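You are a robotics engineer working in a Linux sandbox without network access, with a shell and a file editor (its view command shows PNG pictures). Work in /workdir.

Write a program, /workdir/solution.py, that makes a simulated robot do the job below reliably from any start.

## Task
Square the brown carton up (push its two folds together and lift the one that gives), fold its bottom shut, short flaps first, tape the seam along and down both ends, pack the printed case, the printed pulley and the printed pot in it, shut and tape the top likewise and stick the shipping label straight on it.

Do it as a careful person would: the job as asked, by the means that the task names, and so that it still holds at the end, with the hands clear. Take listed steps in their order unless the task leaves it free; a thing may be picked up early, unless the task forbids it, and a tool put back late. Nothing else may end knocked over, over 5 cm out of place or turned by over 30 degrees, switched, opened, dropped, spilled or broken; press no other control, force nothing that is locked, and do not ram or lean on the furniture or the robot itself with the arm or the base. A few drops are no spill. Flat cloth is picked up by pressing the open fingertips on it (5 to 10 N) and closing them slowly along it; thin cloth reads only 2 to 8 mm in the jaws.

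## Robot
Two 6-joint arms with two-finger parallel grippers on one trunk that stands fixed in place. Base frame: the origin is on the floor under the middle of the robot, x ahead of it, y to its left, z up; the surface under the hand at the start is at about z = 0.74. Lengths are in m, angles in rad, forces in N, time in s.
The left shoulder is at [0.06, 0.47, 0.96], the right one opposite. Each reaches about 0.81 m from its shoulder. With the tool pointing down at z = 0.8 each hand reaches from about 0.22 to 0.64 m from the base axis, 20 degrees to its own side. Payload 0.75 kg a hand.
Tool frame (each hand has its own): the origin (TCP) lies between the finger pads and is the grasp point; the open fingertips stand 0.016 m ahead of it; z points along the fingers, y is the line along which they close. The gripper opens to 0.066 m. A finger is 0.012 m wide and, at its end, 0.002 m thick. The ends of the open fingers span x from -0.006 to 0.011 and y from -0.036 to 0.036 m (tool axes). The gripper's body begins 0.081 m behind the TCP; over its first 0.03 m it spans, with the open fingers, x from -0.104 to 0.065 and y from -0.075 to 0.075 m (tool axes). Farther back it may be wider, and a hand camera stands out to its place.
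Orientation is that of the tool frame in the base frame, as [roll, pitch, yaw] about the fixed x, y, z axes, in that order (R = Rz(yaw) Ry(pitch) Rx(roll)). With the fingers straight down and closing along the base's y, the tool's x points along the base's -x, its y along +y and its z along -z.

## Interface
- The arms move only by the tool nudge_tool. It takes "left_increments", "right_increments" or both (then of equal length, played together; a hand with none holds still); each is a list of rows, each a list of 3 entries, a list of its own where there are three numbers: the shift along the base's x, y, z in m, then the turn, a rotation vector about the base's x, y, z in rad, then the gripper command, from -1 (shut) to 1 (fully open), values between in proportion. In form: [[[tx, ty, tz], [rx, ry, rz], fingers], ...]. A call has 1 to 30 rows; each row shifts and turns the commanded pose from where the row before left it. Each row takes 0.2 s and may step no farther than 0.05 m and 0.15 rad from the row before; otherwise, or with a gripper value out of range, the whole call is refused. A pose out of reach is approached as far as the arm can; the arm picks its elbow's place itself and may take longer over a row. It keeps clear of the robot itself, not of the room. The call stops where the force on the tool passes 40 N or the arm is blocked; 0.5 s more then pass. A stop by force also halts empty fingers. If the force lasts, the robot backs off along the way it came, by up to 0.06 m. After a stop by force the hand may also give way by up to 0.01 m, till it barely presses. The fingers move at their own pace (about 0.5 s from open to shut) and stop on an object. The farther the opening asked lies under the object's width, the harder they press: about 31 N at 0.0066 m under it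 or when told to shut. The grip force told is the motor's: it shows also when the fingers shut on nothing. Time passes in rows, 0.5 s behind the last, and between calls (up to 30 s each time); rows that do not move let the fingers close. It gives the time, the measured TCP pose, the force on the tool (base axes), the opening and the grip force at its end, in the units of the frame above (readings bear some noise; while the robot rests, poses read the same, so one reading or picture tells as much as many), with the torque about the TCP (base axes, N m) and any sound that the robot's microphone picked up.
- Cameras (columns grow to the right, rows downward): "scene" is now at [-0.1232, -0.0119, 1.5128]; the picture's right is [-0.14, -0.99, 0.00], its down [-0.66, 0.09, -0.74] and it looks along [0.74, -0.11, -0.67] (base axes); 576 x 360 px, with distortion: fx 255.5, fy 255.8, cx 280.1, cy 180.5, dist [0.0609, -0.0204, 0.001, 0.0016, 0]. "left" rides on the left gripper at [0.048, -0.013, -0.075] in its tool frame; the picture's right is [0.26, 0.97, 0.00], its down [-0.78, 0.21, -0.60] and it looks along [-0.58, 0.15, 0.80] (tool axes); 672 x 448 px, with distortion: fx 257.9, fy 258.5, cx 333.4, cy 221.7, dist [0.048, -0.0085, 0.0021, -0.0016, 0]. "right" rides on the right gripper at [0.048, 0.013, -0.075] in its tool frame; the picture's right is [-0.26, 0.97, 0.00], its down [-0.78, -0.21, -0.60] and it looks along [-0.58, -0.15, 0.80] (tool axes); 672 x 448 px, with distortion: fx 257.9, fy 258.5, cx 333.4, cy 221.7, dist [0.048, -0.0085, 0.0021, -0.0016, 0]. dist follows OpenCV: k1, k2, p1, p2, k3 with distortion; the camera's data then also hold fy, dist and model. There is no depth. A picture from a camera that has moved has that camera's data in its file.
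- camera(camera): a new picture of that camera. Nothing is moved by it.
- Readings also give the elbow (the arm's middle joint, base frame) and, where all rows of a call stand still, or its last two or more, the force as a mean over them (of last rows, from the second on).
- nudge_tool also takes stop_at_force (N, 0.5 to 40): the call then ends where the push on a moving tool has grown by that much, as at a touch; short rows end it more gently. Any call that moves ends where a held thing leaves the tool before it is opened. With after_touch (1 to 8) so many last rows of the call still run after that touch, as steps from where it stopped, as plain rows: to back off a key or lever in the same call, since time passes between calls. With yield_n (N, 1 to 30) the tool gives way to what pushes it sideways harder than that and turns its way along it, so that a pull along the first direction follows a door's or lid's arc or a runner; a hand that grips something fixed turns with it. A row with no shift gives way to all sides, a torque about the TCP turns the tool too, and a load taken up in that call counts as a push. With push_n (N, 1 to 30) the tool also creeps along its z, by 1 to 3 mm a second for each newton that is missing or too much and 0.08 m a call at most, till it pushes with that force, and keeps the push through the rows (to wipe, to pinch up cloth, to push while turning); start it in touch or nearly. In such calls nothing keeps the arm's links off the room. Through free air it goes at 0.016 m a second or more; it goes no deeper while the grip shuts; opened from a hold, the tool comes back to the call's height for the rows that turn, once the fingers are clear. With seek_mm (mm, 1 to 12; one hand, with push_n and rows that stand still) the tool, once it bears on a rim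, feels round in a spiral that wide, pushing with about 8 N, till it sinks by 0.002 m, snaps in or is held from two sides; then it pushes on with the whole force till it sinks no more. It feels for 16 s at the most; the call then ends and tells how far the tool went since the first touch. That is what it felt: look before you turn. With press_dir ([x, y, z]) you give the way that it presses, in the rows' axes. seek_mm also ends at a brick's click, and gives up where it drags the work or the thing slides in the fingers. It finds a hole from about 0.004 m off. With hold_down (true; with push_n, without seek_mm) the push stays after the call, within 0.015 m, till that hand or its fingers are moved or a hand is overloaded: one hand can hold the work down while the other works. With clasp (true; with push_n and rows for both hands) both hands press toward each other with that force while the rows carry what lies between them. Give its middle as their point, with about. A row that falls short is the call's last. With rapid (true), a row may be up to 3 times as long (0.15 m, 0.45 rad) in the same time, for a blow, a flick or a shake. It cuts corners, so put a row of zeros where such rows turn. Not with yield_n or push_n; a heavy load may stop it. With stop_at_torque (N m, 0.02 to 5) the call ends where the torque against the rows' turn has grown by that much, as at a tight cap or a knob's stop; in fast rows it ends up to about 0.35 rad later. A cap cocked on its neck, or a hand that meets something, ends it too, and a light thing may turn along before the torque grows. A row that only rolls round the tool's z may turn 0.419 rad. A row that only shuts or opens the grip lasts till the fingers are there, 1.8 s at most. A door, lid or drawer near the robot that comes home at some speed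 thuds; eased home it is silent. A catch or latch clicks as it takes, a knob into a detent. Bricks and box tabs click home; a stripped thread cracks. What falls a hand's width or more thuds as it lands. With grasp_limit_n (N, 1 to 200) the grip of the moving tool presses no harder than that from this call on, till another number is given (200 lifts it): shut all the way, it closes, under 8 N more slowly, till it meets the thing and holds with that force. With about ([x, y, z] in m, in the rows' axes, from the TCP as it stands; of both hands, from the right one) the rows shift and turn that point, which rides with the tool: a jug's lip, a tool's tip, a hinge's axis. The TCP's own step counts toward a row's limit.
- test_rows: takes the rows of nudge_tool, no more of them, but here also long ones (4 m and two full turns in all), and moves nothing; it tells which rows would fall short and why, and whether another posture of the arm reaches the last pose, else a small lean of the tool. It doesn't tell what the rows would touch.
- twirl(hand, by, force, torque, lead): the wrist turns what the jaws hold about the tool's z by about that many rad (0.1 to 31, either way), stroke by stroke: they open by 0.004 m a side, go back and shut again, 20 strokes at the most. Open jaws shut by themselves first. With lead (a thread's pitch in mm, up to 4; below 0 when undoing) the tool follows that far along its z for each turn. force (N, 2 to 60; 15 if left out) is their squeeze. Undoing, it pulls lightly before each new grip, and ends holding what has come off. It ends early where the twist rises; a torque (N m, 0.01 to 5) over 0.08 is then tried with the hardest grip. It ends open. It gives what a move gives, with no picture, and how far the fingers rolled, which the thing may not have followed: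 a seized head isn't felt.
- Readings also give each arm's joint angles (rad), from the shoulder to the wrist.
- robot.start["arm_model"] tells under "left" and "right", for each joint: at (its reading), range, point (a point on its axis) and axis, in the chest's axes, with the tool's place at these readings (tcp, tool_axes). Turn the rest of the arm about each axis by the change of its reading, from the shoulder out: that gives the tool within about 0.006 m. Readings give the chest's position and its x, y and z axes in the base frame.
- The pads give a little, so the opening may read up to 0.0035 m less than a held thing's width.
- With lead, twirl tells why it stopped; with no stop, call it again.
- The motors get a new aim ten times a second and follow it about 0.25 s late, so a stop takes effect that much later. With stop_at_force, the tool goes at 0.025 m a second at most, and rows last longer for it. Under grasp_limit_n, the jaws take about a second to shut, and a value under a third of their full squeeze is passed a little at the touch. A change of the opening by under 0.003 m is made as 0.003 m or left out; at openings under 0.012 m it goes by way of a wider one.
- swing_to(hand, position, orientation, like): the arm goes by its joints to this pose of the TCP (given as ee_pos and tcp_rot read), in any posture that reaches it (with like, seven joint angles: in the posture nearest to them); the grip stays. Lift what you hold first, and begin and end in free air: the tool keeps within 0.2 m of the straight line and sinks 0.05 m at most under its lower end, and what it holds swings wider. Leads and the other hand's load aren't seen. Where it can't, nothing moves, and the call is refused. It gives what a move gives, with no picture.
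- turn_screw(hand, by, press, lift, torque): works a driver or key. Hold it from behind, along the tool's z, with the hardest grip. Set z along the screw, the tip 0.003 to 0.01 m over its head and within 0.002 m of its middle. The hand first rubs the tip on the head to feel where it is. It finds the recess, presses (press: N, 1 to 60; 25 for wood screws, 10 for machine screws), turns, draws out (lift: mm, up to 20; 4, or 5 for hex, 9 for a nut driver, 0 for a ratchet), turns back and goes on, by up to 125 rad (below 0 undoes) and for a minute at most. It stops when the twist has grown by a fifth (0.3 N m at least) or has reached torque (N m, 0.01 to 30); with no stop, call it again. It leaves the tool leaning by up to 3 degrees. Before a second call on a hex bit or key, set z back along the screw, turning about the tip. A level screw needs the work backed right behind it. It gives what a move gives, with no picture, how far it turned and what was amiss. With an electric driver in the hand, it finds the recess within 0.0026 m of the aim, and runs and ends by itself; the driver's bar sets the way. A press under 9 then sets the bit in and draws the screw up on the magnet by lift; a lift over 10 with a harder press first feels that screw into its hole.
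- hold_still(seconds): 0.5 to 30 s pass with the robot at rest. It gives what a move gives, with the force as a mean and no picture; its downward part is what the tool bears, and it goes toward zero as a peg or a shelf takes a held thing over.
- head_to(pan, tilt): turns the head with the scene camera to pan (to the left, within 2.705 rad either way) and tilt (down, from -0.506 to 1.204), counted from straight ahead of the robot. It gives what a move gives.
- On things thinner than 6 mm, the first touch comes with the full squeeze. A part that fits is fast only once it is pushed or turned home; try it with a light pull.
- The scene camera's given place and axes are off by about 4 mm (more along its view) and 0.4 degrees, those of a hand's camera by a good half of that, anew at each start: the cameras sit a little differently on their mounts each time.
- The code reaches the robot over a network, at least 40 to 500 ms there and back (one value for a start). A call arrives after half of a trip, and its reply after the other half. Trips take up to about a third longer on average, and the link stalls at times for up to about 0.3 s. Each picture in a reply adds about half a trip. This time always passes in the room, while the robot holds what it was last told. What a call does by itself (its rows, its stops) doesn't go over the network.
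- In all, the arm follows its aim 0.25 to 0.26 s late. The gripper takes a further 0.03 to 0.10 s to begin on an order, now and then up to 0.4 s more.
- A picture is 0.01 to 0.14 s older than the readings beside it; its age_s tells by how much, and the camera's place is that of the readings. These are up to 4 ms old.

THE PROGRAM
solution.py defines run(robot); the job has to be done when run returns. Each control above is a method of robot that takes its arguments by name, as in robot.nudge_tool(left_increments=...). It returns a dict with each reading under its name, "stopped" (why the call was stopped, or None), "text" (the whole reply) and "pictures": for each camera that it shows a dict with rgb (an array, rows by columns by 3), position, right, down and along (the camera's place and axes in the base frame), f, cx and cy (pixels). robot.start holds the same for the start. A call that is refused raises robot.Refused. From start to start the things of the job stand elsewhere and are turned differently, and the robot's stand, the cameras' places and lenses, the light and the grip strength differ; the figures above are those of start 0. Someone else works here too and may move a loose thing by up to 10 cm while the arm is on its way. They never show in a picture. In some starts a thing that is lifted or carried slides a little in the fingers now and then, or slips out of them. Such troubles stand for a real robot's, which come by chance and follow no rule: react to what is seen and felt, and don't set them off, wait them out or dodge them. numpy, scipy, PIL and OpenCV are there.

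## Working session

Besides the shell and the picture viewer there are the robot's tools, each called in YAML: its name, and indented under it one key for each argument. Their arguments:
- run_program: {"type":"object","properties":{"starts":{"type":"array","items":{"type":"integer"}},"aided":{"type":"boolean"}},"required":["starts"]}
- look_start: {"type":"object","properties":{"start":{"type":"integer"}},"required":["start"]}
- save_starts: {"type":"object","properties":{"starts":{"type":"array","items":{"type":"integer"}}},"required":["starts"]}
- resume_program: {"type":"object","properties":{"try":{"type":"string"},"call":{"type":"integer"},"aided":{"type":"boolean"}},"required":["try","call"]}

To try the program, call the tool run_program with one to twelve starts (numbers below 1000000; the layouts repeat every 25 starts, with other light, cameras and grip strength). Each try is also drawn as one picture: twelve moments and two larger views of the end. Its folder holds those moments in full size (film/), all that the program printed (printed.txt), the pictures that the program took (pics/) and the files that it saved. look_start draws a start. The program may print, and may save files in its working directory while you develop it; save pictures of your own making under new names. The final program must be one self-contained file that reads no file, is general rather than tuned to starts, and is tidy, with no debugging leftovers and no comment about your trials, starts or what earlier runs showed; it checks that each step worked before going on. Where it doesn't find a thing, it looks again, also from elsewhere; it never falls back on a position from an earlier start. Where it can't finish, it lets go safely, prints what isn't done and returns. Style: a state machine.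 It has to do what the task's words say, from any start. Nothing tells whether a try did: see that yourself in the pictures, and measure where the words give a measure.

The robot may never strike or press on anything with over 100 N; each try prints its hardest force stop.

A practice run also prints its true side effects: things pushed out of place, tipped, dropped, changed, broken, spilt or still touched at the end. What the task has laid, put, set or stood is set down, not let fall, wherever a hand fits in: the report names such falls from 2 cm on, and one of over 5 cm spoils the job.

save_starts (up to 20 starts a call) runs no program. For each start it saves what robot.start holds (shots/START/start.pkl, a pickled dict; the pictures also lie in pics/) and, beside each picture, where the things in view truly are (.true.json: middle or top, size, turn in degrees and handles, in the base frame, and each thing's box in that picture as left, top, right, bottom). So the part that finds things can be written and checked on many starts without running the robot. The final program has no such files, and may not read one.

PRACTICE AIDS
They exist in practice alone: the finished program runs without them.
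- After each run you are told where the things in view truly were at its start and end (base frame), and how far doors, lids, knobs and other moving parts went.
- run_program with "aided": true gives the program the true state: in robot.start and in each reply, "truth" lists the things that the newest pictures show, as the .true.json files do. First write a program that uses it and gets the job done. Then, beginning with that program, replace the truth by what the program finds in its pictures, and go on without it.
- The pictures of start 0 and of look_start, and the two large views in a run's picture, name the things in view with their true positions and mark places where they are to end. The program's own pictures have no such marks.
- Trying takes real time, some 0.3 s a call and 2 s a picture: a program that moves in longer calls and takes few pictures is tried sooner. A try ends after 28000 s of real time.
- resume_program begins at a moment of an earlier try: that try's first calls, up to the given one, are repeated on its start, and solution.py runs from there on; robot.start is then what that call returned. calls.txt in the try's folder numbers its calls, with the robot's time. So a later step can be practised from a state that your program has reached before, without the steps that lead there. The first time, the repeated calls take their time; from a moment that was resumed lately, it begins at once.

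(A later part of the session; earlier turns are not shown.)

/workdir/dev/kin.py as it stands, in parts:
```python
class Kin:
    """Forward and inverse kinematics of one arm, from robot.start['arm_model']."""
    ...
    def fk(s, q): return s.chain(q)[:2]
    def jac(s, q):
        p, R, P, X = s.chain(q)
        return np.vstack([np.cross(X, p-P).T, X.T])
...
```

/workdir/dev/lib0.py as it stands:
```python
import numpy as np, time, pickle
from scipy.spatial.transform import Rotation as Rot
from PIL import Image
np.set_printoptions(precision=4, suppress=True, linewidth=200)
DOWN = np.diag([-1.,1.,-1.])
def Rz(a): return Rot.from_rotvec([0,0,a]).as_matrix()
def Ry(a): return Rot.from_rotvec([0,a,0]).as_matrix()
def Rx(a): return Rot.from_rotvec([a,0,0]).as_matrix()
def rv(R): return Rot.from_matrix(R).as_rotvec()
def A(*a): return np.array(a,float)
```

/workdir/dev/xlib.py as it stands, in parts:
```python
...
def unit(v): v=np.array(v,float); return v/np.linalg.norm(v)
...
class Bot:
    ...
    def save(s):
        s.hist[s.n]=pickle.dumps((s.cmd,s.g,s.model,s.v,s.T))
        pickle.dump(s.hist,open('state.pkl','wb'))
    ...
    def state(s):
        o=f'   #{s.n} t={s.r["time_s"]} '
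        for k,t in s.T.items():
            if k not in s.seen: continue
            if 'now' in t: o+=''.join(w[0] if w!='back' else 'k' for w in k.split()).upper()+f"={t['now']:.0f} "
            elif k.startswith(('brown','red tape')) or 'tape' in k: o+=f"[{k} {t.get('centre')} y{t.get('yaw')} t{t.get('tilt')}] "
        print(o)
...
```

run_program:
  starts: [26,51,76,101]
  aided: true

```text
start 26: the program ran to its end; ended at 17 s after 17 calls; force stops 2, the hardest at 40 N; side effects: none; picture: runs/008_start26/film.png
truly, at the start (base frame, m): brown carton middle [0.452, -0.015, 0.742], turned -88.0 degrees; printed case middle [0.542, 0.395, 0.763], turned -153.0 degrees; brown carton inside top [0.407, -0.016, 0.818], turned -88.0 degrees; printed pulley middle [0.576, 0.306, 0.764], turned -159.0 degrees; printed pot middle [0.609, 0.218, 0.769], turned -159.0 degrees; shipping label middle [0.654, -0.294, 0.815], turned -97.0 degrees; brown carton front bottom flap middle [0.363, -0.018, 0.742], turned to 0.0 degrees (shut 90.0, open 0.0); brown carton left bottom flap middle [0.366, 0.017, 0.748], turned to 0.0 degrees (shut 90.0, open 0.0); brown carton back bottom flap middle [0.368, -0.168, 0.751], turned to 0.0 degrees (shut 90.0, open 0.0); brown carton left wall middle [0.451, 0.02, 0.748], turned to 2.0 degrees (shut 90.0, open 0.0); brown carton back wall middle [0.457, -0.165, 0.751], turned to 178.0 degrees (shut 90.0, open 0.0); brown carton left top flap middle [0.535, 0.023, 0.748], turned to 0.0 degrees (shut 90.0, open 0.0); brown carton front top flap middle [0.541, -0.012, 0.742], turned to 0.0 degrees (shut 90.0, open 0.0); brown carton back top flap middle [0.546, -0.162, 0.751], turned to 0.0 degrees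 (shut 90.0, open 0.0); parts board middle [0.576, 0.306, 0.744], turned -159.0 degrees
truly, at the end (base frame, m): brown carton middle [0.452, -0.015, 0.742], turned -88.0 degrees; printed case middle [0.542, 0.395, 0.763], turned -153.0 degrees; brown carton inside top [0.407, -0.016, 0.818], turned -88.0 degrees; printed pulley middle [0.576, 0.306, 0.764], turned -159.0 degrees; printed pot middle [0.609, 0.218, 0.769], turned -159.0 degrees; shipping label middle [0.654, -0.294, 0.815], turned -97.0 degrees; brown carton right wall middle [0.458, -0.2, 0.744], turned to 2.0 degrees (shut 90.0, open 0.0); brown carton back wall middle [0.457, -0.165, 0.751], turned to 178.0 degrees (shut 90.0, open 0.0); brown carton left wall middle [0.451, 0.02, 0.748], turned to 2.0 degrees (shut 90.0, open 0.0); brown carton right top flap middle [0.543, -0.197, 0.744], turned to -0.0 degrees (shut 90.0, open 0.0); brown carton left top flap middle [0.535, 0.023, 0.748], turned to 0.0 degrees (shut 90.0, open 0.0); brown carton back top flap middle [0.546, -0.162, 0.751], turned to 0.0 degrees (shut 90.0, open 0.0); brown carton back bottom flap middle [0.368, -0.168, 0.751], turned to 0.0 degrees (shut 90.0, open 0.0); brown carton left bottom flap middle [0.366, 0.017, 0.748], turned to 0.0 degrees (shut 90.0, open 0.0); brown carton front top flap middle [0.541, -0.012, 0.742], turned to 0.0 degrees (shut 90.0, open 0.0); brown carton front bottom flap middle [0.363, -0.018, 0.742], turned to 0.0 degrees (shut 90.0, open 0.0)
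truly, parts that move: brown carton front bottom flap turns from 90 (shut) to 0 (open) degrees: 0 at the start, 0 to 0 on the way, 0 at the end; brown carton left bottom flap turns from 90 (shut) to 0 (open) degrees: 0 at the start, 0 to 0 on the way, 0 at the end; brown carton back bottom flap turns from 90 (shut) to 0 (open) degrees: 0 at the start, 0 to 0 on the way, 0 at the end; brown carton left wall turns from 90 (shut) to 0 (open) degrees: 2 at the start, 2 to 2 on the way, 2 at the end; brown carton back wall turns from 90 (shut) to 0 (open) degrees: 178 at the start, 178 to 178 on the way, 178 at the end; brown carton left top flap turns from 90 (shut) to 0 (open) degrees: 0 at the start, 0 to 0 on the way, 0 at the end; brown carton front top flap turns from 90 (shut) to 0 (open) degrees: 0 at the start, 0 to 0 on the way, 0 at the end; brown carton back top flap turns from 90 (shut) to 0 (open) degrees: 0 at the start, 0 to 0 on the way, 0 at the end
variant (45, 25, 0.03) /workdir/runs/008_start26
  STOP stopped in row 5 (left hand): the force on the tool passed its limit at 40 N (the readings are from after the stop); the commanded pose is now the measured one
  >> stops so far: 1, the hardest at 40 N
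  STOP stopped in row 4 (right hand): the force on the tool passed its limit at 40 N (the readings are from after the stop); the commanded pose is now the measured one
  >> stops so far: 2, the hardest at 40 N
[ 5. -3. -1.] [-6. -4.  9.] 2.0 0 0.3961
  >> stops so far: 2, the hardest at 40 N
[ 4. -3.  1.] [-1. -0. -6.] 2.0 0 0.3932
  >> stops so far: 2, the hardest at 40 N
[ 4. -3. -1.] [-0. -1. -5.] 2.0 0 0.3862
  >> stops so far: 2, the hardest at 40 N
[ 3. -2. -1.] [-2. -1. -3.] 2.0 0 0.3774
  >> stops so far: 2, the hardest at 40 N
[ 3. -3. -1.] [-3. -2. -3.] 2.0 0 0.3706
  >> stops so far: 2, the hardest at 40 N
[ 2. -2. -1.] [-4. -1. -0.] 2.0 0 0.3623
  >> stops so far: 2, the hardest at 40 N
[ 3. -3. -1.] [-6. -2. -1.] 2.0 0 0.354
  >> stops so far: 2, the hardest at 40 N
[ 3. -3. -2.] [-6. -2.  2.] 2.0 0 0.3459
  >> stops so far: 2, the hardest at 40 N
[ 4. -2. -1.] [-9. -4.  2.] 2.0 0 0.3376
  >> stops so far: 2, the hardest at 40 N
[ 3. -1. -1.] [-7. -4.  2.] 2.0 0 0.3299

start 51: the program ran to its end; ended at 17 s after 17 calls; force stops 1, the hardest at 40 N; side effects: none; picture: runs/008_start51/film.png
truly, at the start (base frame, m): brown carton middle [0.452, -0.015, 0.742], turned -88.0 degrees; printed case middle [0.542, 0.395, 0.763], turned -153.0 degrees; brown carton inside top [0.407, -0.016, 0.818], turned -88.0 degrees; printed pulley middle [0.576, 0.306, 0.764], turned -159.0 degrees; printed pot middle [0.609, 0.218, 0.769], turned -159.0 degrees; shipping label middle [0.654, -0.294, 0.815], turned -97.0 degrees; brown carton back bottom flap middle [0.368, -0.168, 0.751], turned to 0.0 degrees (shut 90.0, open 0.0); brown carton back wall middle [0.457, -0.165, 0.751], turned to 178.0 degrees (shut 90.0, open 0.0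); brown carton front bottom flap middle [0.363, -0.018, 0.742], turned to 0.0 degrees (shut 90.0, open 0.0); brown carton left bottom flap middle [0.366, 0.017, 0.748], turned to 0.0 degrees (shut 90.0, open 0.0); brown carton left wall middle [0.451, 0.02, 0.748], turned to 2.0 degrees (shut 90.0, open 0.0); brown carton back top flap middle [0.546, -0.162, 0.751], turned to 0.0 degrees (shut 90.0, open 0.0); brown carton front top flap middle [0.541, -0.012, 0.742], turned to 0.0 degrees (shut 90.0, open 0.0); brown carton left top flap middle [0.535, 0.023, 0.748], turned to 0.0 degrees (shut 90.0, open 0.0); parts board middle [0.576, 0.306, 0.744], turned -159.0 degrees
truly, at the end (base frame, m): brown carton middle [0.452, -0.015, 0.742], turned -88.0 degrees; printed case middle [0.542, 0.395, 0.763], turned -153.0 degrees; brown carton inside top [0.407, -0.016, 0.818], turned -88.0 degrees; printed pulley middle [0.576, 0.306, 0.764], turned -159.0 degrees; printed pot middle [0.609, 0.218, 0.769], turned -159.0 degrees; shipping label middle [0.654, -0.294, 0.815], turned -97.0 degrees; brown carton right wall middle [0.458, -0.2, 0.744], turned to 2.0 degrees (shut 90.0, open 0.0); brown carton left wall middle [0.451, 0.02, 0.748], turned to 2.0 degrees (shut 90.0, open 0.0); brown carton back wall middle [0.457, -0.165, 0.751], turned to 178.0 degrees (shut 90.0, open 0.0); brown carton right top flap middle [0.543, -0.197, 0.744], turned to -0.0 degrees (shut 90.0, open 0.0); brown carton left top flap middle [0.535, 0.023, 0.748], turned to 0.0 degrees (shut 90.0, open 0.0); brown carton right bottom flap middle [0.373, -0.203, 0.744], turned to -0.0 degrees (shut 90.0, open 0.0); brown carton back top flap middle [0.546, -0.162, 0.751], turned to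 0.0 degrees (shut 90.0, open 0.0); brown carton left bottom flap middle [0.366, 0.017, 0.748], turned to 0.0 degrees (shut 90.0, open 0.0); brown carton back bottom flap middle [0.368, -0.168, 0.751], turned to 0.0 degrees (shut 90.0, open 0.0); brown carton front top flap middle [0.541, -0.012, 0.742], turned to 0.0 degrees (shut 90.0, open 0.0)
truly, parts that move: brown carton back bottom flap turns from 90 (shut) to 0 (open) degrees: 0 at the start, 0 to 0 on the way, 0 at the end; brown carton back wall turns from 90 (shut) to 0 (open) degrees: 178 at the start, 178 to 178 on the way, 178 at the end; brown carton front bottom flap turns from 90 (shut) to 0 (open) degrees: 0 at the start, 0 to 0 on the way, 0 at the end; brown carton left bottom flap turns from 90 (shut) to 0 (open) degrees: 0 at the start, 0 to 0 on the way, 0 at the end; brown carton left wall turns from 90 (shut) to 0 (open) degrees: 2 at the start, 2 to 2 on the way, 2 at the end; brown carton back top flap turns from 90 (shut) to 0 (open) degrees: 0 at the start, 0 to 0 on the way, 0 at the end; brown carton front top flap turns from 90 (shut) to 0 (open) degrees: 0 at the start, 0 to 0 on the way, 0 at the end; brown carton left top flap turns from 90 (shut) to 0 (open) degrees: 0 at the start, 0 to 0 on the way, 0 at the end
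variant (10, 0, 0.06) /workdir/runs/008_start51
  STOP stopped in row 3 (left hand): the force on the tool passed its limit at 40 N (the readings are from after the stop); the commanded pose is now the measured one
  >> stops so far: 1, the hardest at 40 N
[ 7. -6.  5.] [-1. -0.  7.] 2.0 0 0.406
  >> stops so far: 1, the hardest at 40 N
[ 6. -5.  4.] [-2. -1. -6.] 2.0 0 0.4039
  >> stops so far: 1, the hardest at 40 N
[ 6. -6.  2.] [-2. -2. -4.] 2.0 0 0.3959
  >> stops so far: 1, the hardest at 40 N
[ 5. -4.  2.] [-5. -2. -3.] 2.0 0 0.3875
  >> stops so far: 1, the hardest at 40 N
[ 5. -3. -0.] [-6. -3. -2.] 2.0 0 0.3801
  >> stops so far: 1, the hardest at 40 N
[ 5. -4.  1.] [-7. -4. -0.] 2.0 0 0.3724
  >> stops so far: 1, the hardest at 40 N
[ 6. -3.  2.] [-10.  -5.   1.] 2.0 0 0.3638
  >> stops so far: 1, the hardest at 40 N
[ 5. -5.  1.] [-10.  -6.   0.] 2.0 0 0.3559
  >> stops so far: 1, the hardest at 40 N
[ 4. -4.  0.] [-10.  -6.   1.] 2.0 0 0.3473
  >> stops so far: 1, the hardest at 40 N
[ 4. -3.  1.] [-9. -6. -0.] 2.0 0 0.3401

start 76: the program ran to its end; ended at 16 s after 17 calls; force stops 1, the hardest at 40 N; side effects: none; picture: runs/008_start76/film.png
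truly, at the start (base frame, m): brown carton middle [0.452, -0.015, 0.742], turned -88.0 degrees; printed case middle [0.542, 0.395, 0.763], turned -153.0 degrees; brown carton inside top [0.407, -0.016, 0.818], turned -88.0 degrees; printed pulley middle [0.576, 0.306, 0.764], turned -159.0 degrees; printed pot middle [0.609, 0.218, 0.769], turned -159.0 degrees; shipping label middle [0.654, -0.294, 0.815], turned -97.0 degrees; brown carton front bottom flap middle [0.363, -0.018, 0.742], turned to 0.0 degrees (shut 90.0, open 0.0); brown carton left bottom flap middle [0.366, 0.017, 0.748], turned to 0.0 degrees (shut 90.0, open 0.0); brown carton back bottom flap middle [0.368, -0.168, 0.751], turned to 0.0 degrees (shut 90.0, open 0.0); brown carton left wall middle [0.451, 0.02, 0.748], turned to 2.0 degrees (shut 90.0, open 0.0); brown carton back wall middle [0.457, -0.165, 0.751], turned to 178.0 degrees (shut 90.0, open 0.0); brown carton left top flap middle [0.535, 0.023, 0.748], turned to 0.0 degrees (shut 90.0, open 0.0); brown carton front top flap middle [0.541, -0.012, 0.742], turned to 0.0 degrees (shut 90.0, open 0.0); brown carton back top flap middle [0.546, -0.162, 0.751], turned to 0.0 degrees (shut 90.0, open 0.0); parts board middle [0.576, 0.306, 0.744], turned -159.0 degrees
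truly, at the end (base frame, m): brown carton middle [0.452, -0.015, 0.742], turned -88.0 degrees; printed case middle [0.542, 0.395, 0.763], turned -153.0 degrees; brown carton inside top [0.407, -0.016, 0.818], turned -88.0 degrees; printed pulley middle [0.576, 0.306, 0.764], turned -159.0 degrees; printed pot middle [0.609, 0.218, 0.769], turned -159.0 degrees; shipping label middle [0.654, -0.294, 0.815], turned -97.0 degrees; brown carton right wall middle [0.458, -0.2, 0.744], turned to 2.0 degrees (shut 90.0, open 0.0); brown carton back wall middle [0.457, -0.165, 0.751], turned to 178.0 degrees (shut 90.0, open 0.0); brown carton left wall middle [0.451, 0.02, 0.748], turned to 2.0 degrees (shut 90.0, open 0.0); brown carton right top flap middle [0.543, -0.197, 0.744], turned to -0.0 degrees (shut 90.0, open 0.0); brown carton back bottom flap middle [0.368, -0.168, 0.751], turned to 0.0 degrees (shut 90.0, open 0.0); brown carton back top flap middle [0.546, -0.162, 0.751], turned to 0.0 degrees (shut 90.0, open 0.0); brown carton left top flap middle [0.535, 0.023, 0.748], turned to 0.0 degrees (shut 90.0, open 0.0); brown carton left bottom flap middle [0.366, 0.017, 0.748], turned to 0.0 degrees (shut 90.0, open 0.0); brown carton front top flap middle [0.541, -0.012, 0.742], turned to 0.0 degrees (shut 90.0, open 0.0); brown carton front bottom flap middle [0.363, -0.018, 0.742], turned to 0.0 degrees (shut 90.0, open 0.0)
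truly, parts that move: brown carton front bottom flap turns from 90 (shut) to 0 (open) degrees: 0 at the start, 0 to 0 on the way, 0 at the end; brown carton left bottom flap turns from 90 (shut) to 0 (open) degrees: 0 at the start, 0 to 0 on the way, 0 at the end; brown carton back bottom flap turns from 90 (shut) to 0 (open) degrees: 0 at the start, 0 to 0 on the way, 0 at the end; brown carton left wall turns from 90 (shut) to 0 (open) degrees: 2 at the start, 2 to 2 on the way, 2 at the end; brown carton back wall turns from 90 (shut) to 0 (open) degrees: 178 at the start, 178 to 178 on the way, 178 at the end; brown carton left top flap turns from 90 (shut) to 0 (open) degrees: 0 at the start, 0 to 0 on the way, 0 at the end; brown carton front top flap turns from 90 (shut) to 0 (open) degrees: 0 at the start, 0 to 0 on the way, 0 at the end; brown carton back top flap turns from 90 (shut) to 0 (open) degrees: 0 at the start, 0 to 0 on the way, 0 at the end
variant (25, 25, 0.03) /workdir/runs/008_start76
  STOP stopped in row 3 (left hand): the force on the tool passed its limit at 40 N (the readings are from after the stop); the commanded pose is now the measured one
  >> stops so far: 1, the hardest at 40 N
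[ 1. -0.  7.] [-6. -2.  9.] 2.0 0 0.4082
  >> stops so far: 1, the hardest at 40 N
[ 2. -1.  0.] [-2. -0. -7.] 2.0 0 0.4065
  >> stops so far: 1, the hardest at 40 N
[ 1. -2. -0.] [ 1. -1. -4.] 2.0 0 0.3991
  >> stops so far: 1, the hardest at 40 N
[ 2. -1. -0.] [-0. -0. -4.] 2.0 0 0.3912
  >> stops so far: 1, the hardest at 40 N
[ 1. -1.  1.] [-4. -2. -2.] 2.0 0 0.3839
  >> stops so far: 1, the hardest at 40 N
[ 0. -1.  0.] [-4. -1. -1.] 2.0 0 0.3761
  >> stops so far: 1, the hardest at 40 N
[ 2. -1.  1.] [-5. -3.  1.] 2.0 0 0.3667
  >> stops so far: 1, the hardest at 40 N
[ 2. -2.  1.] [-7. -3.  1.] 2.0 0 0.3581
  >> stops so far: 1, the hardest at 40 N
[ 1. -2. -0.] [-8. -4.  1.] 2.0 0 0.3502
  >> stops so far: 1, the hardest at 40 N
[ 1. -1. -1.] [-8. -4.  2.] 2.0 0 0.3421

start 101: the program ran to its end; ended at 16 s after 17 calls; force stops 1, the hardest at 40 N; side effects: none; picture: runs/008_start101/film.png
truly, at the start (base frame, m): brown carton middle [0.452, -0.015, 0.742], turned -88.0 degrees; printed case middle [0.542, 0.395, 0.763], turned -153.0 degrees; brown carton inside top [0.407, -0.016, 0.818], turned -88.0 degrees; printed pulley middle [0.576, 0.307, 0.764], turned -159.0 degrees; printed pot middle [0.609, 0.218, 0.769], turned -159.0 degrees; shipping label middle [0.654, -0.293, 0.815], turned -97.0 degrees; brown carton back bottom flap middle [0.368, -0.167, 0.751], turned to 0.0 degrees (shut 90.0, open 0.0); brown carton front bottom flap middle [0.363, -0.018, 0.742], turned to 0.0 degrees (shut 90.0, open 0.0); brown carton left bottom flap middle [0.366, 0.018, 0.748], turned to 0.0 degrees (shut 90.0, open 0.0); brown carton back wall middle [0.457, -0.164, 0.751], turned to 178.0 degrees (shut 90.0, open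 0.0); brown carton left wall middle [0.451, 0.021, 0.748], turned to 2.0 degrees (shut 90.0, open 0.0); parts board middle [0.576, 0.307, 0.744], turned -159.0 degrees; brown carton left top flap middle [0.535, 0.023, 0.748], turned to 0.0 degrees (shut 90.0, open 0.0); brown carton back top flap middle [0.546, -0.161, 0.751], turned to 0.0 degrees (shut 90.0, open 0.0); brown carton front top flap middle [0.541, -0.012, 0.742], turned to 0.0 degrees (shut 90.0, open 0.0)
truly, at the end (base frame, m): brown carton middle [0.452, -0.015, 0.742], turned -88.0 degrees; printed case middle [0.542, 0.395, 0.763], turned -153.0 degrees; brown carton inside top [0.407, -0.016, 0.818], turned -88.0 degrees; printed pulley middle [0.576, 0.307, 0.764], turned -159.0 degrees; printed pot middle [0.609, 0.218, 0.769], turned -159.0 degrees; shipping label middle [0.654, -0.293, 0.815], turned -97.0 degrees; brown carton right wall middle [0.458, -0.2, 0.744], turned to 2.0 degrees (shut 90.0, open 0.0); brown carton back wall middle [0.457, -0.164, 0.751], turned to 178.0 degrees (shut 90.0, open 0.0); brown carton left wall middle [0.451, 0.021, 0.748], turned to 2.0 degrees (shut 90.0, open 0.0); brown carton right top flap middle [0.543, -0.197, 0.744], turned to -0.0 degrees (shut 90.0, open 0.0); brown carton back top flap middle [0.546, -0.161, 0.751], turned to 0.0 degrees (shut 90.0, open 0.0); brown carton left top flap middle [0.535, 0.023, 0.748], turned to 0.0 degrees (shut 90.0, open 0.0); brown carton back bottom flap middle [0.368, -0.167, 0.751], turned to 0.0 degrees (shut 90.0, open 0.0); brown carton left bottom flap middle [0.366, 0.018, 0.748], turned to 0.0 degrees (shut 90.0, open 0.0); brown carton front top flap middle [0.541, -0.012, 0.742], turned to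 0.0 degrees (shut 90.0, open 0.0); brown carton front bottom flap middle [0.363, -0.018, 0.742], turned to 0.0 degrees (shut 90.0, open 0.0)
truly, parts that move: brown carton back bottom flap turns from 90 (shut) to 0 (open) degrees: 0 at the start, 0 to 0 on the way, 0 at the end; brown carton front bottom flap turns from 90 (shut) to 0 (open) degrees: 0 at the start, 0 to 0 on the way, 0 at the end; brown carton left bottom flap turns from 90 (shut) to 0 (open) degrees: 0 at the start, 0 to 0 on the way, 0 at the end; brown carton back wall turns from 90 (shut) to 0 (open) degrees: 178 at the start, 178 to 178 on the way, 178 at the end; brown carton left wall turns from 90 (shut) to 0 (open) degrees: 2 at the start, 2 to 2 on the way, 2 at the end; brown carton left top flap turns from 90 (shut) to 0 (open) degrees: 0 at the start, 0 to 0 on the way, 0 at the end; brown carton back top flap turns from 90 (shut) to 0 (open) degrees: 0 at the start, 0 to 0 on the way, 0 at the end; brown carton front top flap turns from 90 (shut) to 0 (open) degrees: 0 at the start, 0 to 0 on the way, 0 at the end
variant (10, 10, 0.03) /workdir/runs/008_start101
  STOP stopped in row 4 (left hand): the force on the tool passed its limit at 40 N (the readings are from after the stop); the commanded pose is now the measured one
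  >> stops so far: 1, the hardest at 40 N
[ 5. -6.  3.] [3. 2. 4.] 2.0 0 0.4004
  >> stops so far: 1, the hardest at 40 N
[ 6. -6.  3.] [-1.  0. -6.] 2.0 0 0.4015
  >> stops so far: 1, the hardest at 40 N
[ 4. -6.  3.] [-2. -1. -5.] 2.0 0 0.3937
  >> stops so far: 1, the hardest at 40 N
[ 4. -4.  2.] [-4. -2. -3.] 2.0 0 0.3853
  >> stops so far: 1, the hardest at 40 N
[ 4. -5.  1.] [-5. -2. -2.] 2.0 0 0.3774
  >> stops so far: 1, the hardest at 40 N
[ 4. -4.  1.] [-7. -3. -2.] 2.0 0 0.368
  >> stops so far: 1, the hardest at 40 N
[ 4. -4.  2.] [-9. -4.  2.] 2.0 0 0.3598
  >> stops so far: 1, the hardest at 40 N
[ 4. -5.  2.] [-11.  -5.   2.] 2.0 0 0.3522
  >> stops so far: 1, the hardest at 40 N
[ 4. -4.  1.] [-9. -4.  1.] 2.0 0 0.344
  >> stops so far: 1, the hardest at 40 N
[ 4. -3.  1.] [-9. -5.  1.] 2.0 0 0.3361
```

```bash
cd /workdir; cat > dev/vis0.py <<'EOF'
import cv2
class Cam:
    def __init__(s,p):
        s.rgb=p['rgb']; s.p=np.array(p['position'],float)
        s.R=Rot.from_matrix(np.column_stack([p['right'],p['down'],p['along']])).as_matrix()
        s.Kmat=np.array([[p['f'],0,p['cx']],[0,p.get('fy',p['f']),p['cy']],[0,0,1.]]); s.dist=np.array(p.get('dist',np.zeros(5)),float)
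        s.h,s.w=s.rgb.shape[:2]
        s.img=cv2.undistort(s.rgb,s.Kmat,s.dist)
    def proj(s,P,R=None,p=None):
        c=(np.asarray(P)-(s.p if p is None else p))@(s.R if R is None else R)
        return c[...,:2]/np.maximum(c[...,2:],1e-3)*[s.Kmat[0,0],s.Kmat[1,1]]+s.Kmat[:2,2]
    def ray(s,uv):
        d=(np.asarray(uv,float)-s.Kmat[:2,2])/[s.Kmat[0,0],s.Kmat[1,1]]
        return np.concatenate([d,np.ones(d.shape[:-1]+(1,))],-1)@s.R.T
    def onz(s,uv,z):
        d=s.ray(uv); return s.p+d*((z-s.p[2])/d[...,2:])
def ortho(cam,z,x0=0.2,x1=0.8,y0=-0.6,y1=0.6,res=0.001):
    xs=np.arange(x1,x0,-res); ys=np.arange(y1,y0,-res)
    P=np.stack(np.broadcast_arrays(xs[:,None],ys[None,:],z),-1)
    uv=cam.proj(P).astype(np.float32)
    return cv2.remap(cam.img,uv[...,0],uv[...,1],cv2.INTER_CUBIC)
EOF
cat > dev/an2.py <<'EOF'
exec(open('/workdir/dev/xlib.py').read()); exec(open('/workdir/dev/vis0.py').read())
out=[]
for st in range(4):
    D=pickle.load(open(f'/workdir/runs/005_start{st}/log.pkl','rb'))
    T={t['name']:t for t in D['start']['truth']}
    a=A(*T['brown carton back wall']['pivot']); c=A(*T['brown carton']['centre']); u=unit((a-c)*[1,1,0]); v=np.cross(Z,u); c[2]=0.75
    P=[c+x*u+y*v for x,y in [(-.11,-.126),(.26,-.126),(.26,.126),(-.11,.126)]]
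    for h,r,rr in D['pics'][2:6]:
        cam=Cam(r['pictures'][h]); im=cam.img.copy()
        cv2.polylines(im,[cam.proj(np.array(P)).astype(np.int32)],True,(0,255,255),1)
        out.append(cv2.resize(im[::-1,::-1],None,fx=0.65,fy=0.65,interpolation=cv2.INTER_AREA))
Image.fromarray(np.vstack([np.hstack(out[i:i+4]) for i in range(0,16,4)])).save('/tmp/a.png')
EOF
python3 dev/an2.py
```

```text
(no output)
```

View /tmp/a.png

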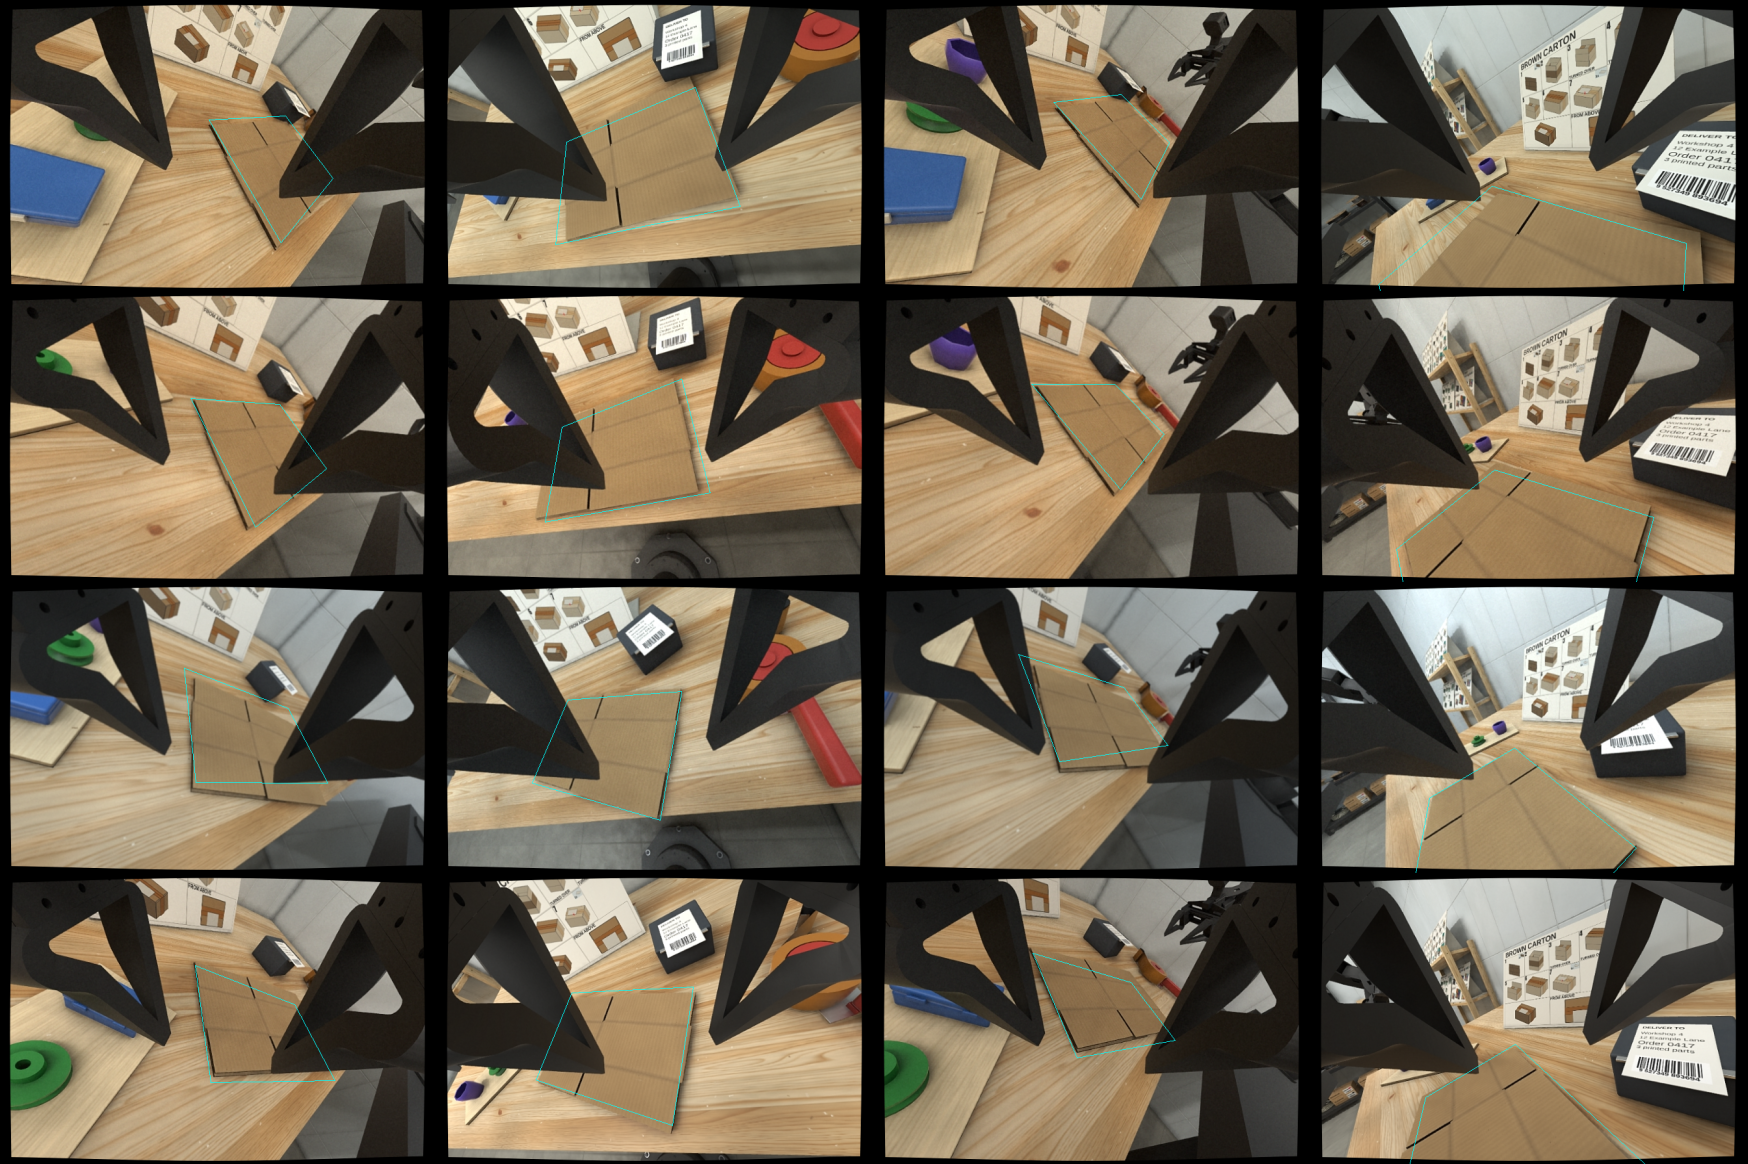

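```bash
cd /workdir; cat > dev/an3.py <<'EOF'
exec(open('/workdir/dev/xlib.py').read()); exec(open('/workdir/dev/vis0.py').read())
from scipy.optimize import least_squares
import sys
sift=cv2.SIFT_create(contrastThreshold=0.015)
for st in range(4):
    D=pickle.load(open(f'/workdir/runs/005_start{st}/log.pkl','rb'))
    K={h:Kin(D['start']['arm_model'][h],A(0,0,0.96)) for h in H}
    V=[]
    for h,r,rr in D['pics']:
        cam=Cam(r['pictures'][h]); o=ortho(cam,0.74)
        g=cv2.cvtColor(o,cv2.COLOR_RGB2GRAY); m=((g>90)&(o[...,0].astype(int)-o[...,2]>15)).astype(np.uint8)
        m=cv2.erode(m,np.ones((9,9)))
        gf=g.astype(np.float32); hp=np.clip(128+5*(gf-cv2.GaussianBlur(gf,(0,0),6)),0,255).astype(np.uint8)
        kp,de=sift.detectAndCompute(hp,m)
        xy=np.array([k.pt for k in kp]); P=np.c_[0.8-xy[:,1]*1e-3,0.6-xy[:,0]*1e-3,np.full(len(xy),0.74)]
        p,R=np.array(rr[h+'_ee_pos']),Rot.from_euler('xyz',rr[h+'_tcp_rot']).as_matrix()
        V.append(dict(h=h,cam=cam,P=P,uv=cam.proj(P),de=de,q=np.array(rr[h+'_joint angles'])[Kin.IDX],p=p,R=R,F=np.r_[rr[h+'_ft_force'],rr[h+'_moment']]))
    M=[]
    for i in range(len(V)):
        for j in range(i):
            a,b=V[i],V[j]
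            mask=(np.linalg.norm(a['P'][:,None,:2]-b['P'][None,:,:2],axis=2)<0.05).astype(np.uint8)
            ms=[m for m in cv2.BFMatcher().knnMatch(a['de'],b['de'],2,mask=mask) if len(m)==2 and m[0].distance<0.75*m[1].distance]
            if len(ms)<15: continue
            ia=np.array([m[0].queryIdx for m in ms]); ib=np.array([m[0].trainIdx for m in ms])
            Hm,inl=cv2.findHomography(a['P'][ia,:2]*1e3,b['P'][ib,:2]*1e3,cv2.RANSAC,1.2)
            if Hm is None or inl.sum()<15: continue
            k=np.flatnonzero(inl.ravel())[::max(1,int(inl.sum())//25)]
            M.append((i,j,a['uv'][ia[k]],b['uv'][ib[k]]))
    print('start',st,'pairs',len(M),'cross',sum(V[i]['h']!=V[j]['h'] for i,j,_,_ in M))
    def poses(x,per):
        out=[]
        for n,v in enumerate(V):
            o=x[:12] if v['h']=='left' else x[12:24]
            k=K[v['h']]
            p0,R0=k.fk(v['q']); p1,R1=k.fk(v['q']+o[:6])
            dR=R1@R0.T; pc=p1+dR@(v['cam'].p-p0); Rc=dR@v['cam'].R
            pc=pc+Rc@o[6:9]; Rc=Rc@Rot.from_rotvec(o[9:12]).as_matrix()
            if per:
                e=x[24+6*n:30+6*n]; pc=pc+e[:3]; Rc=Rot.from_rotvec(e[3:]).as_matrix()@Rc
            out.append((pc,Rc))
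        return out
    def res(x,per):
        ps=poses(x,per); r=[]
        def onz(n,uv):
            c=V[n]['cam']; d=np.c_[(uv-c.Kmat[:2,2])/[c.Kmat[0,0],c.Kmat[1,1]],np.ones(len(uv))]@ps[n][1].T
            return ps[n][0]+d*((0.74-ps[n][0][2])/d[:,2:])
        for i,j,ua,ub in M:
            r.append((V[j]['cam'].proj(onz(i,ua),ps[j][1],ps[j][0])-ub).ravel()*0.5)
            r.append((V[i]['cam'].proj(onz(j,ub),ps[i][1],ps[i][0])-ua).ravel()*0.5)
        sg=np.tile(np.r_[[0.03]*6,[0.002]*3,[0.004]*3],2)
        if per: sg=np.r_[sg,np.tile([0.004]*3+[0.01]*3,len(V))]
        return np.r_[np.concatenate(r),x/sg]
    s=least_squares(res,np.zeros(24),args=(False,),loss='soft_l1',max_nfev=20)
    print(' offsets only: median px',2*np.median(np.abs(s.fun)), '\n  L',deg(s.x[:6]).round(2),'R',deg(s.x[12:18]).round(2))
    s=least_squares(res,np.r_[s.x,np.zeros(6*len(V))],args=(True,),loss='soft_l1',max_nfev=12)
    print(' per image: median px',2*np.median(np.abs(s.fun)), '\n  L',deg(s.x[:6]).round(2),'R',deg(s.x[12:18]).round(2))
    ps=poses(s.x,True)
    for n,v in enumerate(V):
        dR=ps[n][1]@v['cam'].R.T; tcp=ps[n][0]+dR@(v['p']-v['cam'].p)
        dq=np.linalg.solve(K[v['h']].jac(v['q']),np.r_[tcp-v['p'],rv(dR)])
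        if st in (0,2): print('  ',v['h'][0],sum(n in m[:2] for m in M),(1e3*(tcp-v['p'])).round(1),deg(rv(dR)).round(1),'dq',deg(dq).round(1),'q',v['q'].round(1))
EOF
time python3 dev/an3.py | sort -s -k1,1 | head -70
```

```text
Still running in the background as job /tmp/bash_jobs.1000/4e752bc02858 (pid 1555).
```

```bash
kill -- -$(cat /tmp/bash_jobs.1000/4e752bc02858/pid); cd /workdir; python3 - <<'EOF'
import re
s=open('dev/an3.py').read()
s=s.replace("for st in range(4):","for st in (0,2):")
s=s.replace("    def poses(x,per):","""    I=np.concatenate([[i]*len(a) for i,j,a,b in M]); J=np.concatenate([[j]*len(a) for i,j,a,b in M])
    def nrm(n,uv):
        c=V[n]['cam']; return np.c_[(uv-c.Kmat[:2,2])/[c.Kmat[0,0],c.Kmat[1,1]],np.ones(len(uv))]
    DA=np.vstack([nrm(i,a) for i,j,a,b in M]); DB=np.vstack([nrm(j,b) for i,j,a,b in M])
    import functools
    @functools.lru_cache(2000)
    def fk(h,q): return K[h].fk(np.array(q))
    def poses(x,per):""")
s=s.replace("p0,R0=k.fk(v['q']); p1,R1=k.fk(v['q']+o[:6])","p0,R0=fk(v['h'],tuple(v['q'])); p1,R1=fk(v['h'],tuple(v['q']+o[:6]))")
a=s.index("        def onz(n,uv):"); b=s.index("        sg=np.tile")
s=s[:a]+"""        C=np.array([p[0] for p in ps]); RR=np.array([p[1] for p in ps])
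        for i,j,da,db in ((I,J,DA,DB),(J,I,DB,DA)):
            d=np.einsum('nab,nb->na',RR[i],da); P=C[i]+d*((0.74-C[i,2:])/d[:,2:])
            c=np.einsum('nab,na->nb',RR[j],P-C[j]); r.append(((c[:,:2]/c[:,2:]-db[:,:2])*129).ravel())
"""+s[b:]
open('dev/an3.py','w').write(s)
EOF
export OMP_NUM_THREADS=1 OPENBLAS_NUM_THREADS=1; time timeout 300 python3 -u dev/an3.py > /tmp/o.txt; grep -v '^   [lr]' /tmp/o.txt; grep '^   l' /tmp/o.txt | head -10;  grep '^   r' /tmp/o.txt | head -10; grep '^   l' /tmp/o.txt | tail -10
```

```text
start 0 pairs 79 cross 10
 offsets only: median px 0.9110976834313491 
  L [ 1.38 -0.    0.42  1.4  -0.34  0.22] R [-0.24  0.83 -0.56  2.02  3.38  2.15]
 per image: median px 0.576714696094276 
  L [ 2.3  -0.3   1.65  1.46 -0.14  0.26] R [-0.86  0.25  2.49  3.63  2.46  0.74]
start 2 pairs 89 cross 22
 offsets only: median px 1.0462754622039352 
  L [ 0.67  1.4  -0.74  2.52  0.03  3.41] R [ 0.04  0.44 -0.26 -0.25  0.53 -0.51]
 per image: median px 0.6568428213585139 
  L [ 1.46  0.45  0.53  2.89 -1.39  4.47] R [ 0.15 -0.16 -0.57 -1.64  2.26  0.62]
   l 8 [-12.8 -10.7   3.5] [ 0.2  2.  -1. ] dq [ 2.1 -1.3  0.5 -1.4  0.7  3.5] q [ 0.1  0.1  2.2  1.   0.9 -1. ]
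   l 8 [-18.2 -12.4  -1.6] [-0.3  2.  -1.1] dq [ 2.2 -0.5  1.6  1.1  0.3  0.8] q [ 0.4  0.3  1.8  0.6  1.1 -0.7]
   l 7 [-17.7 -11.   -0.7] [-0.3  1.7 -1.1] dq [ 2.1 -0.6  1.8  1.1  0.2  0.5] q [ 0.3  0.3  1.9  0.7  1.1 -1.1]
   l 6 [-17.7  -5.9  -1.7] [-0.9  2.  -1.6] dq [ 1.5 -0.7  1.5  2.   0.9 -0.7] q [ 0.6 -0.1  2.2  0.6  0.9 -0.5]
   l 11 [-18.2 -12.1  -5.1] [-0.2  2.4 -1.9] dq [2.2 0.1 1.1 1.5 0.6 0.2] q [0.6 0.2 1.5 0.2 1.5 0.4]
   l 4 [-17.8 -19.8  -9.5] [-0.9  1.4 -1.8] dq [ 2.6 -0.5  2.8  1.4 -1.4 -0.1] q [ 0.3  0.2  1.5  0.5  1.2 -0.7]
   l 8 [-18.2  -4.7  -1.1] [-0.6  2.1 -1.5] dq [ 1.7 -1.3  1.2  2.6  1.1 -1.3] q [ 0.7 -0.2  2.2 -0.1  0.8  0.6]
   l 8 [-17.9 -10.5  -1.7] [-0.4  1.8 -1.7] dq [ 2.1 -0.8  1.7  1.2  0.5 -0. ] q [0.5 0.2 1.7 0.1 1.4 0.4]
   l 5 [-23.  -13.6  -7.7] [-0.6  1.8 -1.4] dq [ 2.3 -0.7  2.9  1.6 -1.   0.1] q [ 0.6  0.4  1.5  0.2  1.1 -0.2]
   l 9 [-16.4 -11.2  -5.5] [-0.7  1.9 -1.5] dq [ 2.2 -0.1  1.2  1.5 -0.   0.4] q [ 0.6 -0.2  2.   0.5  0.8 -0.6]
   r 10 [-17.5  -3.7 -18.9] [ 1.   6.5 -2.7] dq [-1.1  0.3  3.8  4.3  0.8  1.4] q [ 0.5  0.5  1.1  0.1  1.6 -0.1]
   r 11 [-17.7   2.5 -12.1] [ 2.1  6.  -1.9] dq [-0.8  0.8  2.9  4.2  1.3  0. ] q [ 0.4 -0.   2.   0.5  1.2 -0. ]
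   r 7 [-21.2   8.5 -15.5] [ 4.7  4.9 -0.9] dq [-0.3  0.6  4.2  7.6  0.8 -3.5] q [ 0.3  0.3  1.9  0.8  0.8 -1.2]
   r 8 [-17.9   1.9 -18.6] [ 2.8  6.3 -2.2] dq [-0.9  1.1  2.7  4.9  1.4 -0. ] q [0.3 0.3 1.7 0.4 1.  0.1]
   r 13 [-14.8  -2.7  -9.4] [ 0.7  6.8 -1.1] dq [-1.1  0.8  2.2  4.1  2.5  0.5] q [ 0.5  0.2  1.5  0.4  1.6 -0.3]
   r 7 [-12.2 -12.3 -20.4] [ 2.6  6.1 -1.3] dq [-4.   0.2  4.  10.8 -0.5 -8.6] q [ 0.8 -0.2  2.3  0.2  0.7  0.4]
   r 7 [-17.4   3.4  -1.8] [ 3.2  6.1 -0.9] dq [-0.6  0.6  2.7  4.4  2.9 -0.4] q [ 0.3  0.1  2.1  0.9  1.3 -1.1]
   r 6 [-12.9  -2.6 -21.6] [ 2.4  6.  -2. ] dq [-2.6  0.9  3.2  5.9  0.1 -2. ] q [ 0.5 -0.4  2.2  0.2  1.   0. ]
   r 8 [-19.8   4.   -5.7] [ 3.8  5.9 -0.7] dq [-0.5 -0.2  3.4  5.4  2.4 -0.6] q [ 0.3  0.1  2.   0.9  1.  -1.1]
   r 7 [-13.7  -3.7 -17.8] [ 1.2  7.4 -3. ] dq [-1.4  1.3  0.9  4.9  3.2  1.2] q [ 0.6  0.3  1.4  0.1  1.2 -0. ]
   l 9 [  1.2 -22.   -6.8] [-2.1  2.8  4.4] dq [ 3.5  1.5  0.7  5.  -3.5  3.3] q [ 0.1  0.1  2.2  1.   0.9 -1. ]
   l 12 [ -5.4 -23.5  -7.5] [-1.   2.4  4.6] dq [ 2.6  1.2  0.6  3.4 -3.   4.7] q [ 0.4  0.3  1.8  0.6  1.1 -0.7]
   l 10 [ -0.5 -22.9  -6.4] [-1.2  3.3  4.1] dq [ 2.1  2.4 -1.   3.8 -1.1  4. ] q [ 0.3  0.3  1.9  0.7  1.1 -1.1]
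   l 9 [  0.4 -16.  -12.7] [-2.8  3.1  4. ] dq [ 1.1  2.8  0.7  5.2 -3.4  1. ] q [ 0.6 -0.1  2.2  0.6  0.9 -0.5]
   l 15 [ -6.  -13.4 -19.2] [-2.9  2.4  3.6] dq [ 0.1  0.7  3.2  3.9 -4.1  2.8] q [0.6 0.2 1.5 0.2 1.5 0.4]
   l 7 [ -6.7 -31.   -4.8] [-1.2  4.1  4.4] dq [ 3.7  1.6 -1.   0.8 -0.9  8.6] q [ 0.3  0.2  1.6  0.5  1.2 -0.7]
   l 9 [ -3.  -16.4 -14.6] [-3.4  1.7  4.4] dq [ 1.2  2.8  0.1  2.3 -3.4  5.3] q [ 0.8 -0.1  2.2 -0.2  0.8  0.7]
   l 10 [ -7.2 -22.  -15.9] [-1.9  0.8  4.3] dq [ 1.9  1.4  1.4  3.1 -3.4  4.8] q [0.5 0.2 1.7 0.1 1.4 0.4]
   l 6 [-12.4 -19.  -10.7] [-1.9  2.2  4.6] dq [ 1.8  0.7  1.4  2.6 -2.4  5.2] q [ 0.6  0.4  1.5  0.2  1.1 -0.2]
   l 9 [ -2.7 -19.  -11.6] [-3.2  3.9  3.8] dq [ 2.   2.3  0.6  3.4 -3.3  4.1] q [ 0.6 -0.2  2.1  0.5  0.8 -0.6]
real	4m45.308s
user	4m9.054s
sys	0m44.373s
```

```bash
cd /workdir; cat > dev/an4.py <<'EOF'
exec(open('/workdir/dev/xlib.py').read())
for st in range(4):
    D=pickle.load(open(f'/workdir/runs/005_start{st}/log.pkl','rb'))
    for h in H:
        K=Kin(D['start']['arm_model'][h],A(0,0,0.96))
        Am=[]; y=[]
        for path,r in D['log']:
            p,R=path[h][-1]; m=np.array(r[h+'_joint angles'])[K.IDX]; J=K.jac(m)
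            tau=J.T@np.r_[r[h+'_ft_force'],r[h+'_moment']]
            Am.append(np.c_[J[:3,:5]*tau[:5],np.eye(3)]); y.append(r[h+'_ee_pos']-p)
        Am=np.vstack(Am); y=np.concatenate(y)
        x=np.linalg.lstsq(Am,y,rcond=None)[0]
        print(st,h[0],(1e3*x).round(1),'rms before',(1e3*y.reshape(-1,3).std(0)).round(1),'after',(1e3*(y-Am@x).reshape(-1,3).std(0)).round(1))
EOF
OMP_NUM_THREADS=1 python3 dev/an4.py; cd runs; for d in 008*; do python3 -c "
import pickle
d=pickle.load(open('$d/state.pkl','rb'))
print([(k,[x[0].round(3).tolist() for x in pickle.loads(v)[0].values()]) for k,v in d.items() if k in (3,4)])"; done
```

```text
0 l [ 0.5 13.3 -5.1 34.1 17.6 -1.5  1.3  0.9] rms before [2.8 1.6 5.1] after [2.3 1.7 2.7]
0 r [-0.8  6.  -2.5 19.7 11.2 -1.5 -0.3 -0.1] rms before [2.3 1.8 3.7] after [1.7 1.6 3.1]
1 l [ 1.  11.  -4.9 31.3 17.4 -1.2  0.5  1.1] rms before [2.5 1.3 4.2] after [2.4 1.2 2.2]
1 r [ 0.8  7.  -3.5 26.5 11.2 -2.1 -0.5  1.6] rms before [2.1 1.2 4. ] after [1.9 1.3 3. ]
2 l [-0.1 10.8 -4.8 28.5 18.7 -1.1 -0.2  1.6] rms before [2.6 1.6 4.2] after [2.1 1.5 2.5]
2 r [ 0.2  6.7 -3.1 16.  11.3 -0.8 -0.2  2.5] rms before [2.1 1.5 3.8] after [1.7 1.5 3. ]
3 l [ 1.3  9.6 -4.4 23.1 17.1 -0.6  0.4  1. ] rms before [2.5 1.5 4. ] after [2.  1.5 2.6]
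3 r [ 1.4  5.2 -3.4 23.6 11.  -1.3 -0.5  2.9] rms before [2.1 1.3 3.8] after [1.7 1.3 3. ]
[(3, [[0.447, 0.124, 0.743], [0.462, -0.304, 0.743]]), (4, [[0.454, 0.118, 0.758], [0.463, -0.3, 0.76]])]
[(3, [[0.443, 0.132, 0.754], [0.462, -0.308, 0.763]]), (4, [[0.454, 0.119, 0.754], [0.465, -0.305, 0.763]])]
[(3, [[0.447, 0.124, 0.743], [0.462, -0.301, 0.744]]), (4, [[0.45, 0.122, 0.759], [0.464, -0.299, 0.758]])]
[(3, [[0.447, 0.127, 0.74], [0.462, -0.307, 0.74]]), (4, [[0.45, 0.126, 0.759], [0.464, -0.306, 0.763]])]
```

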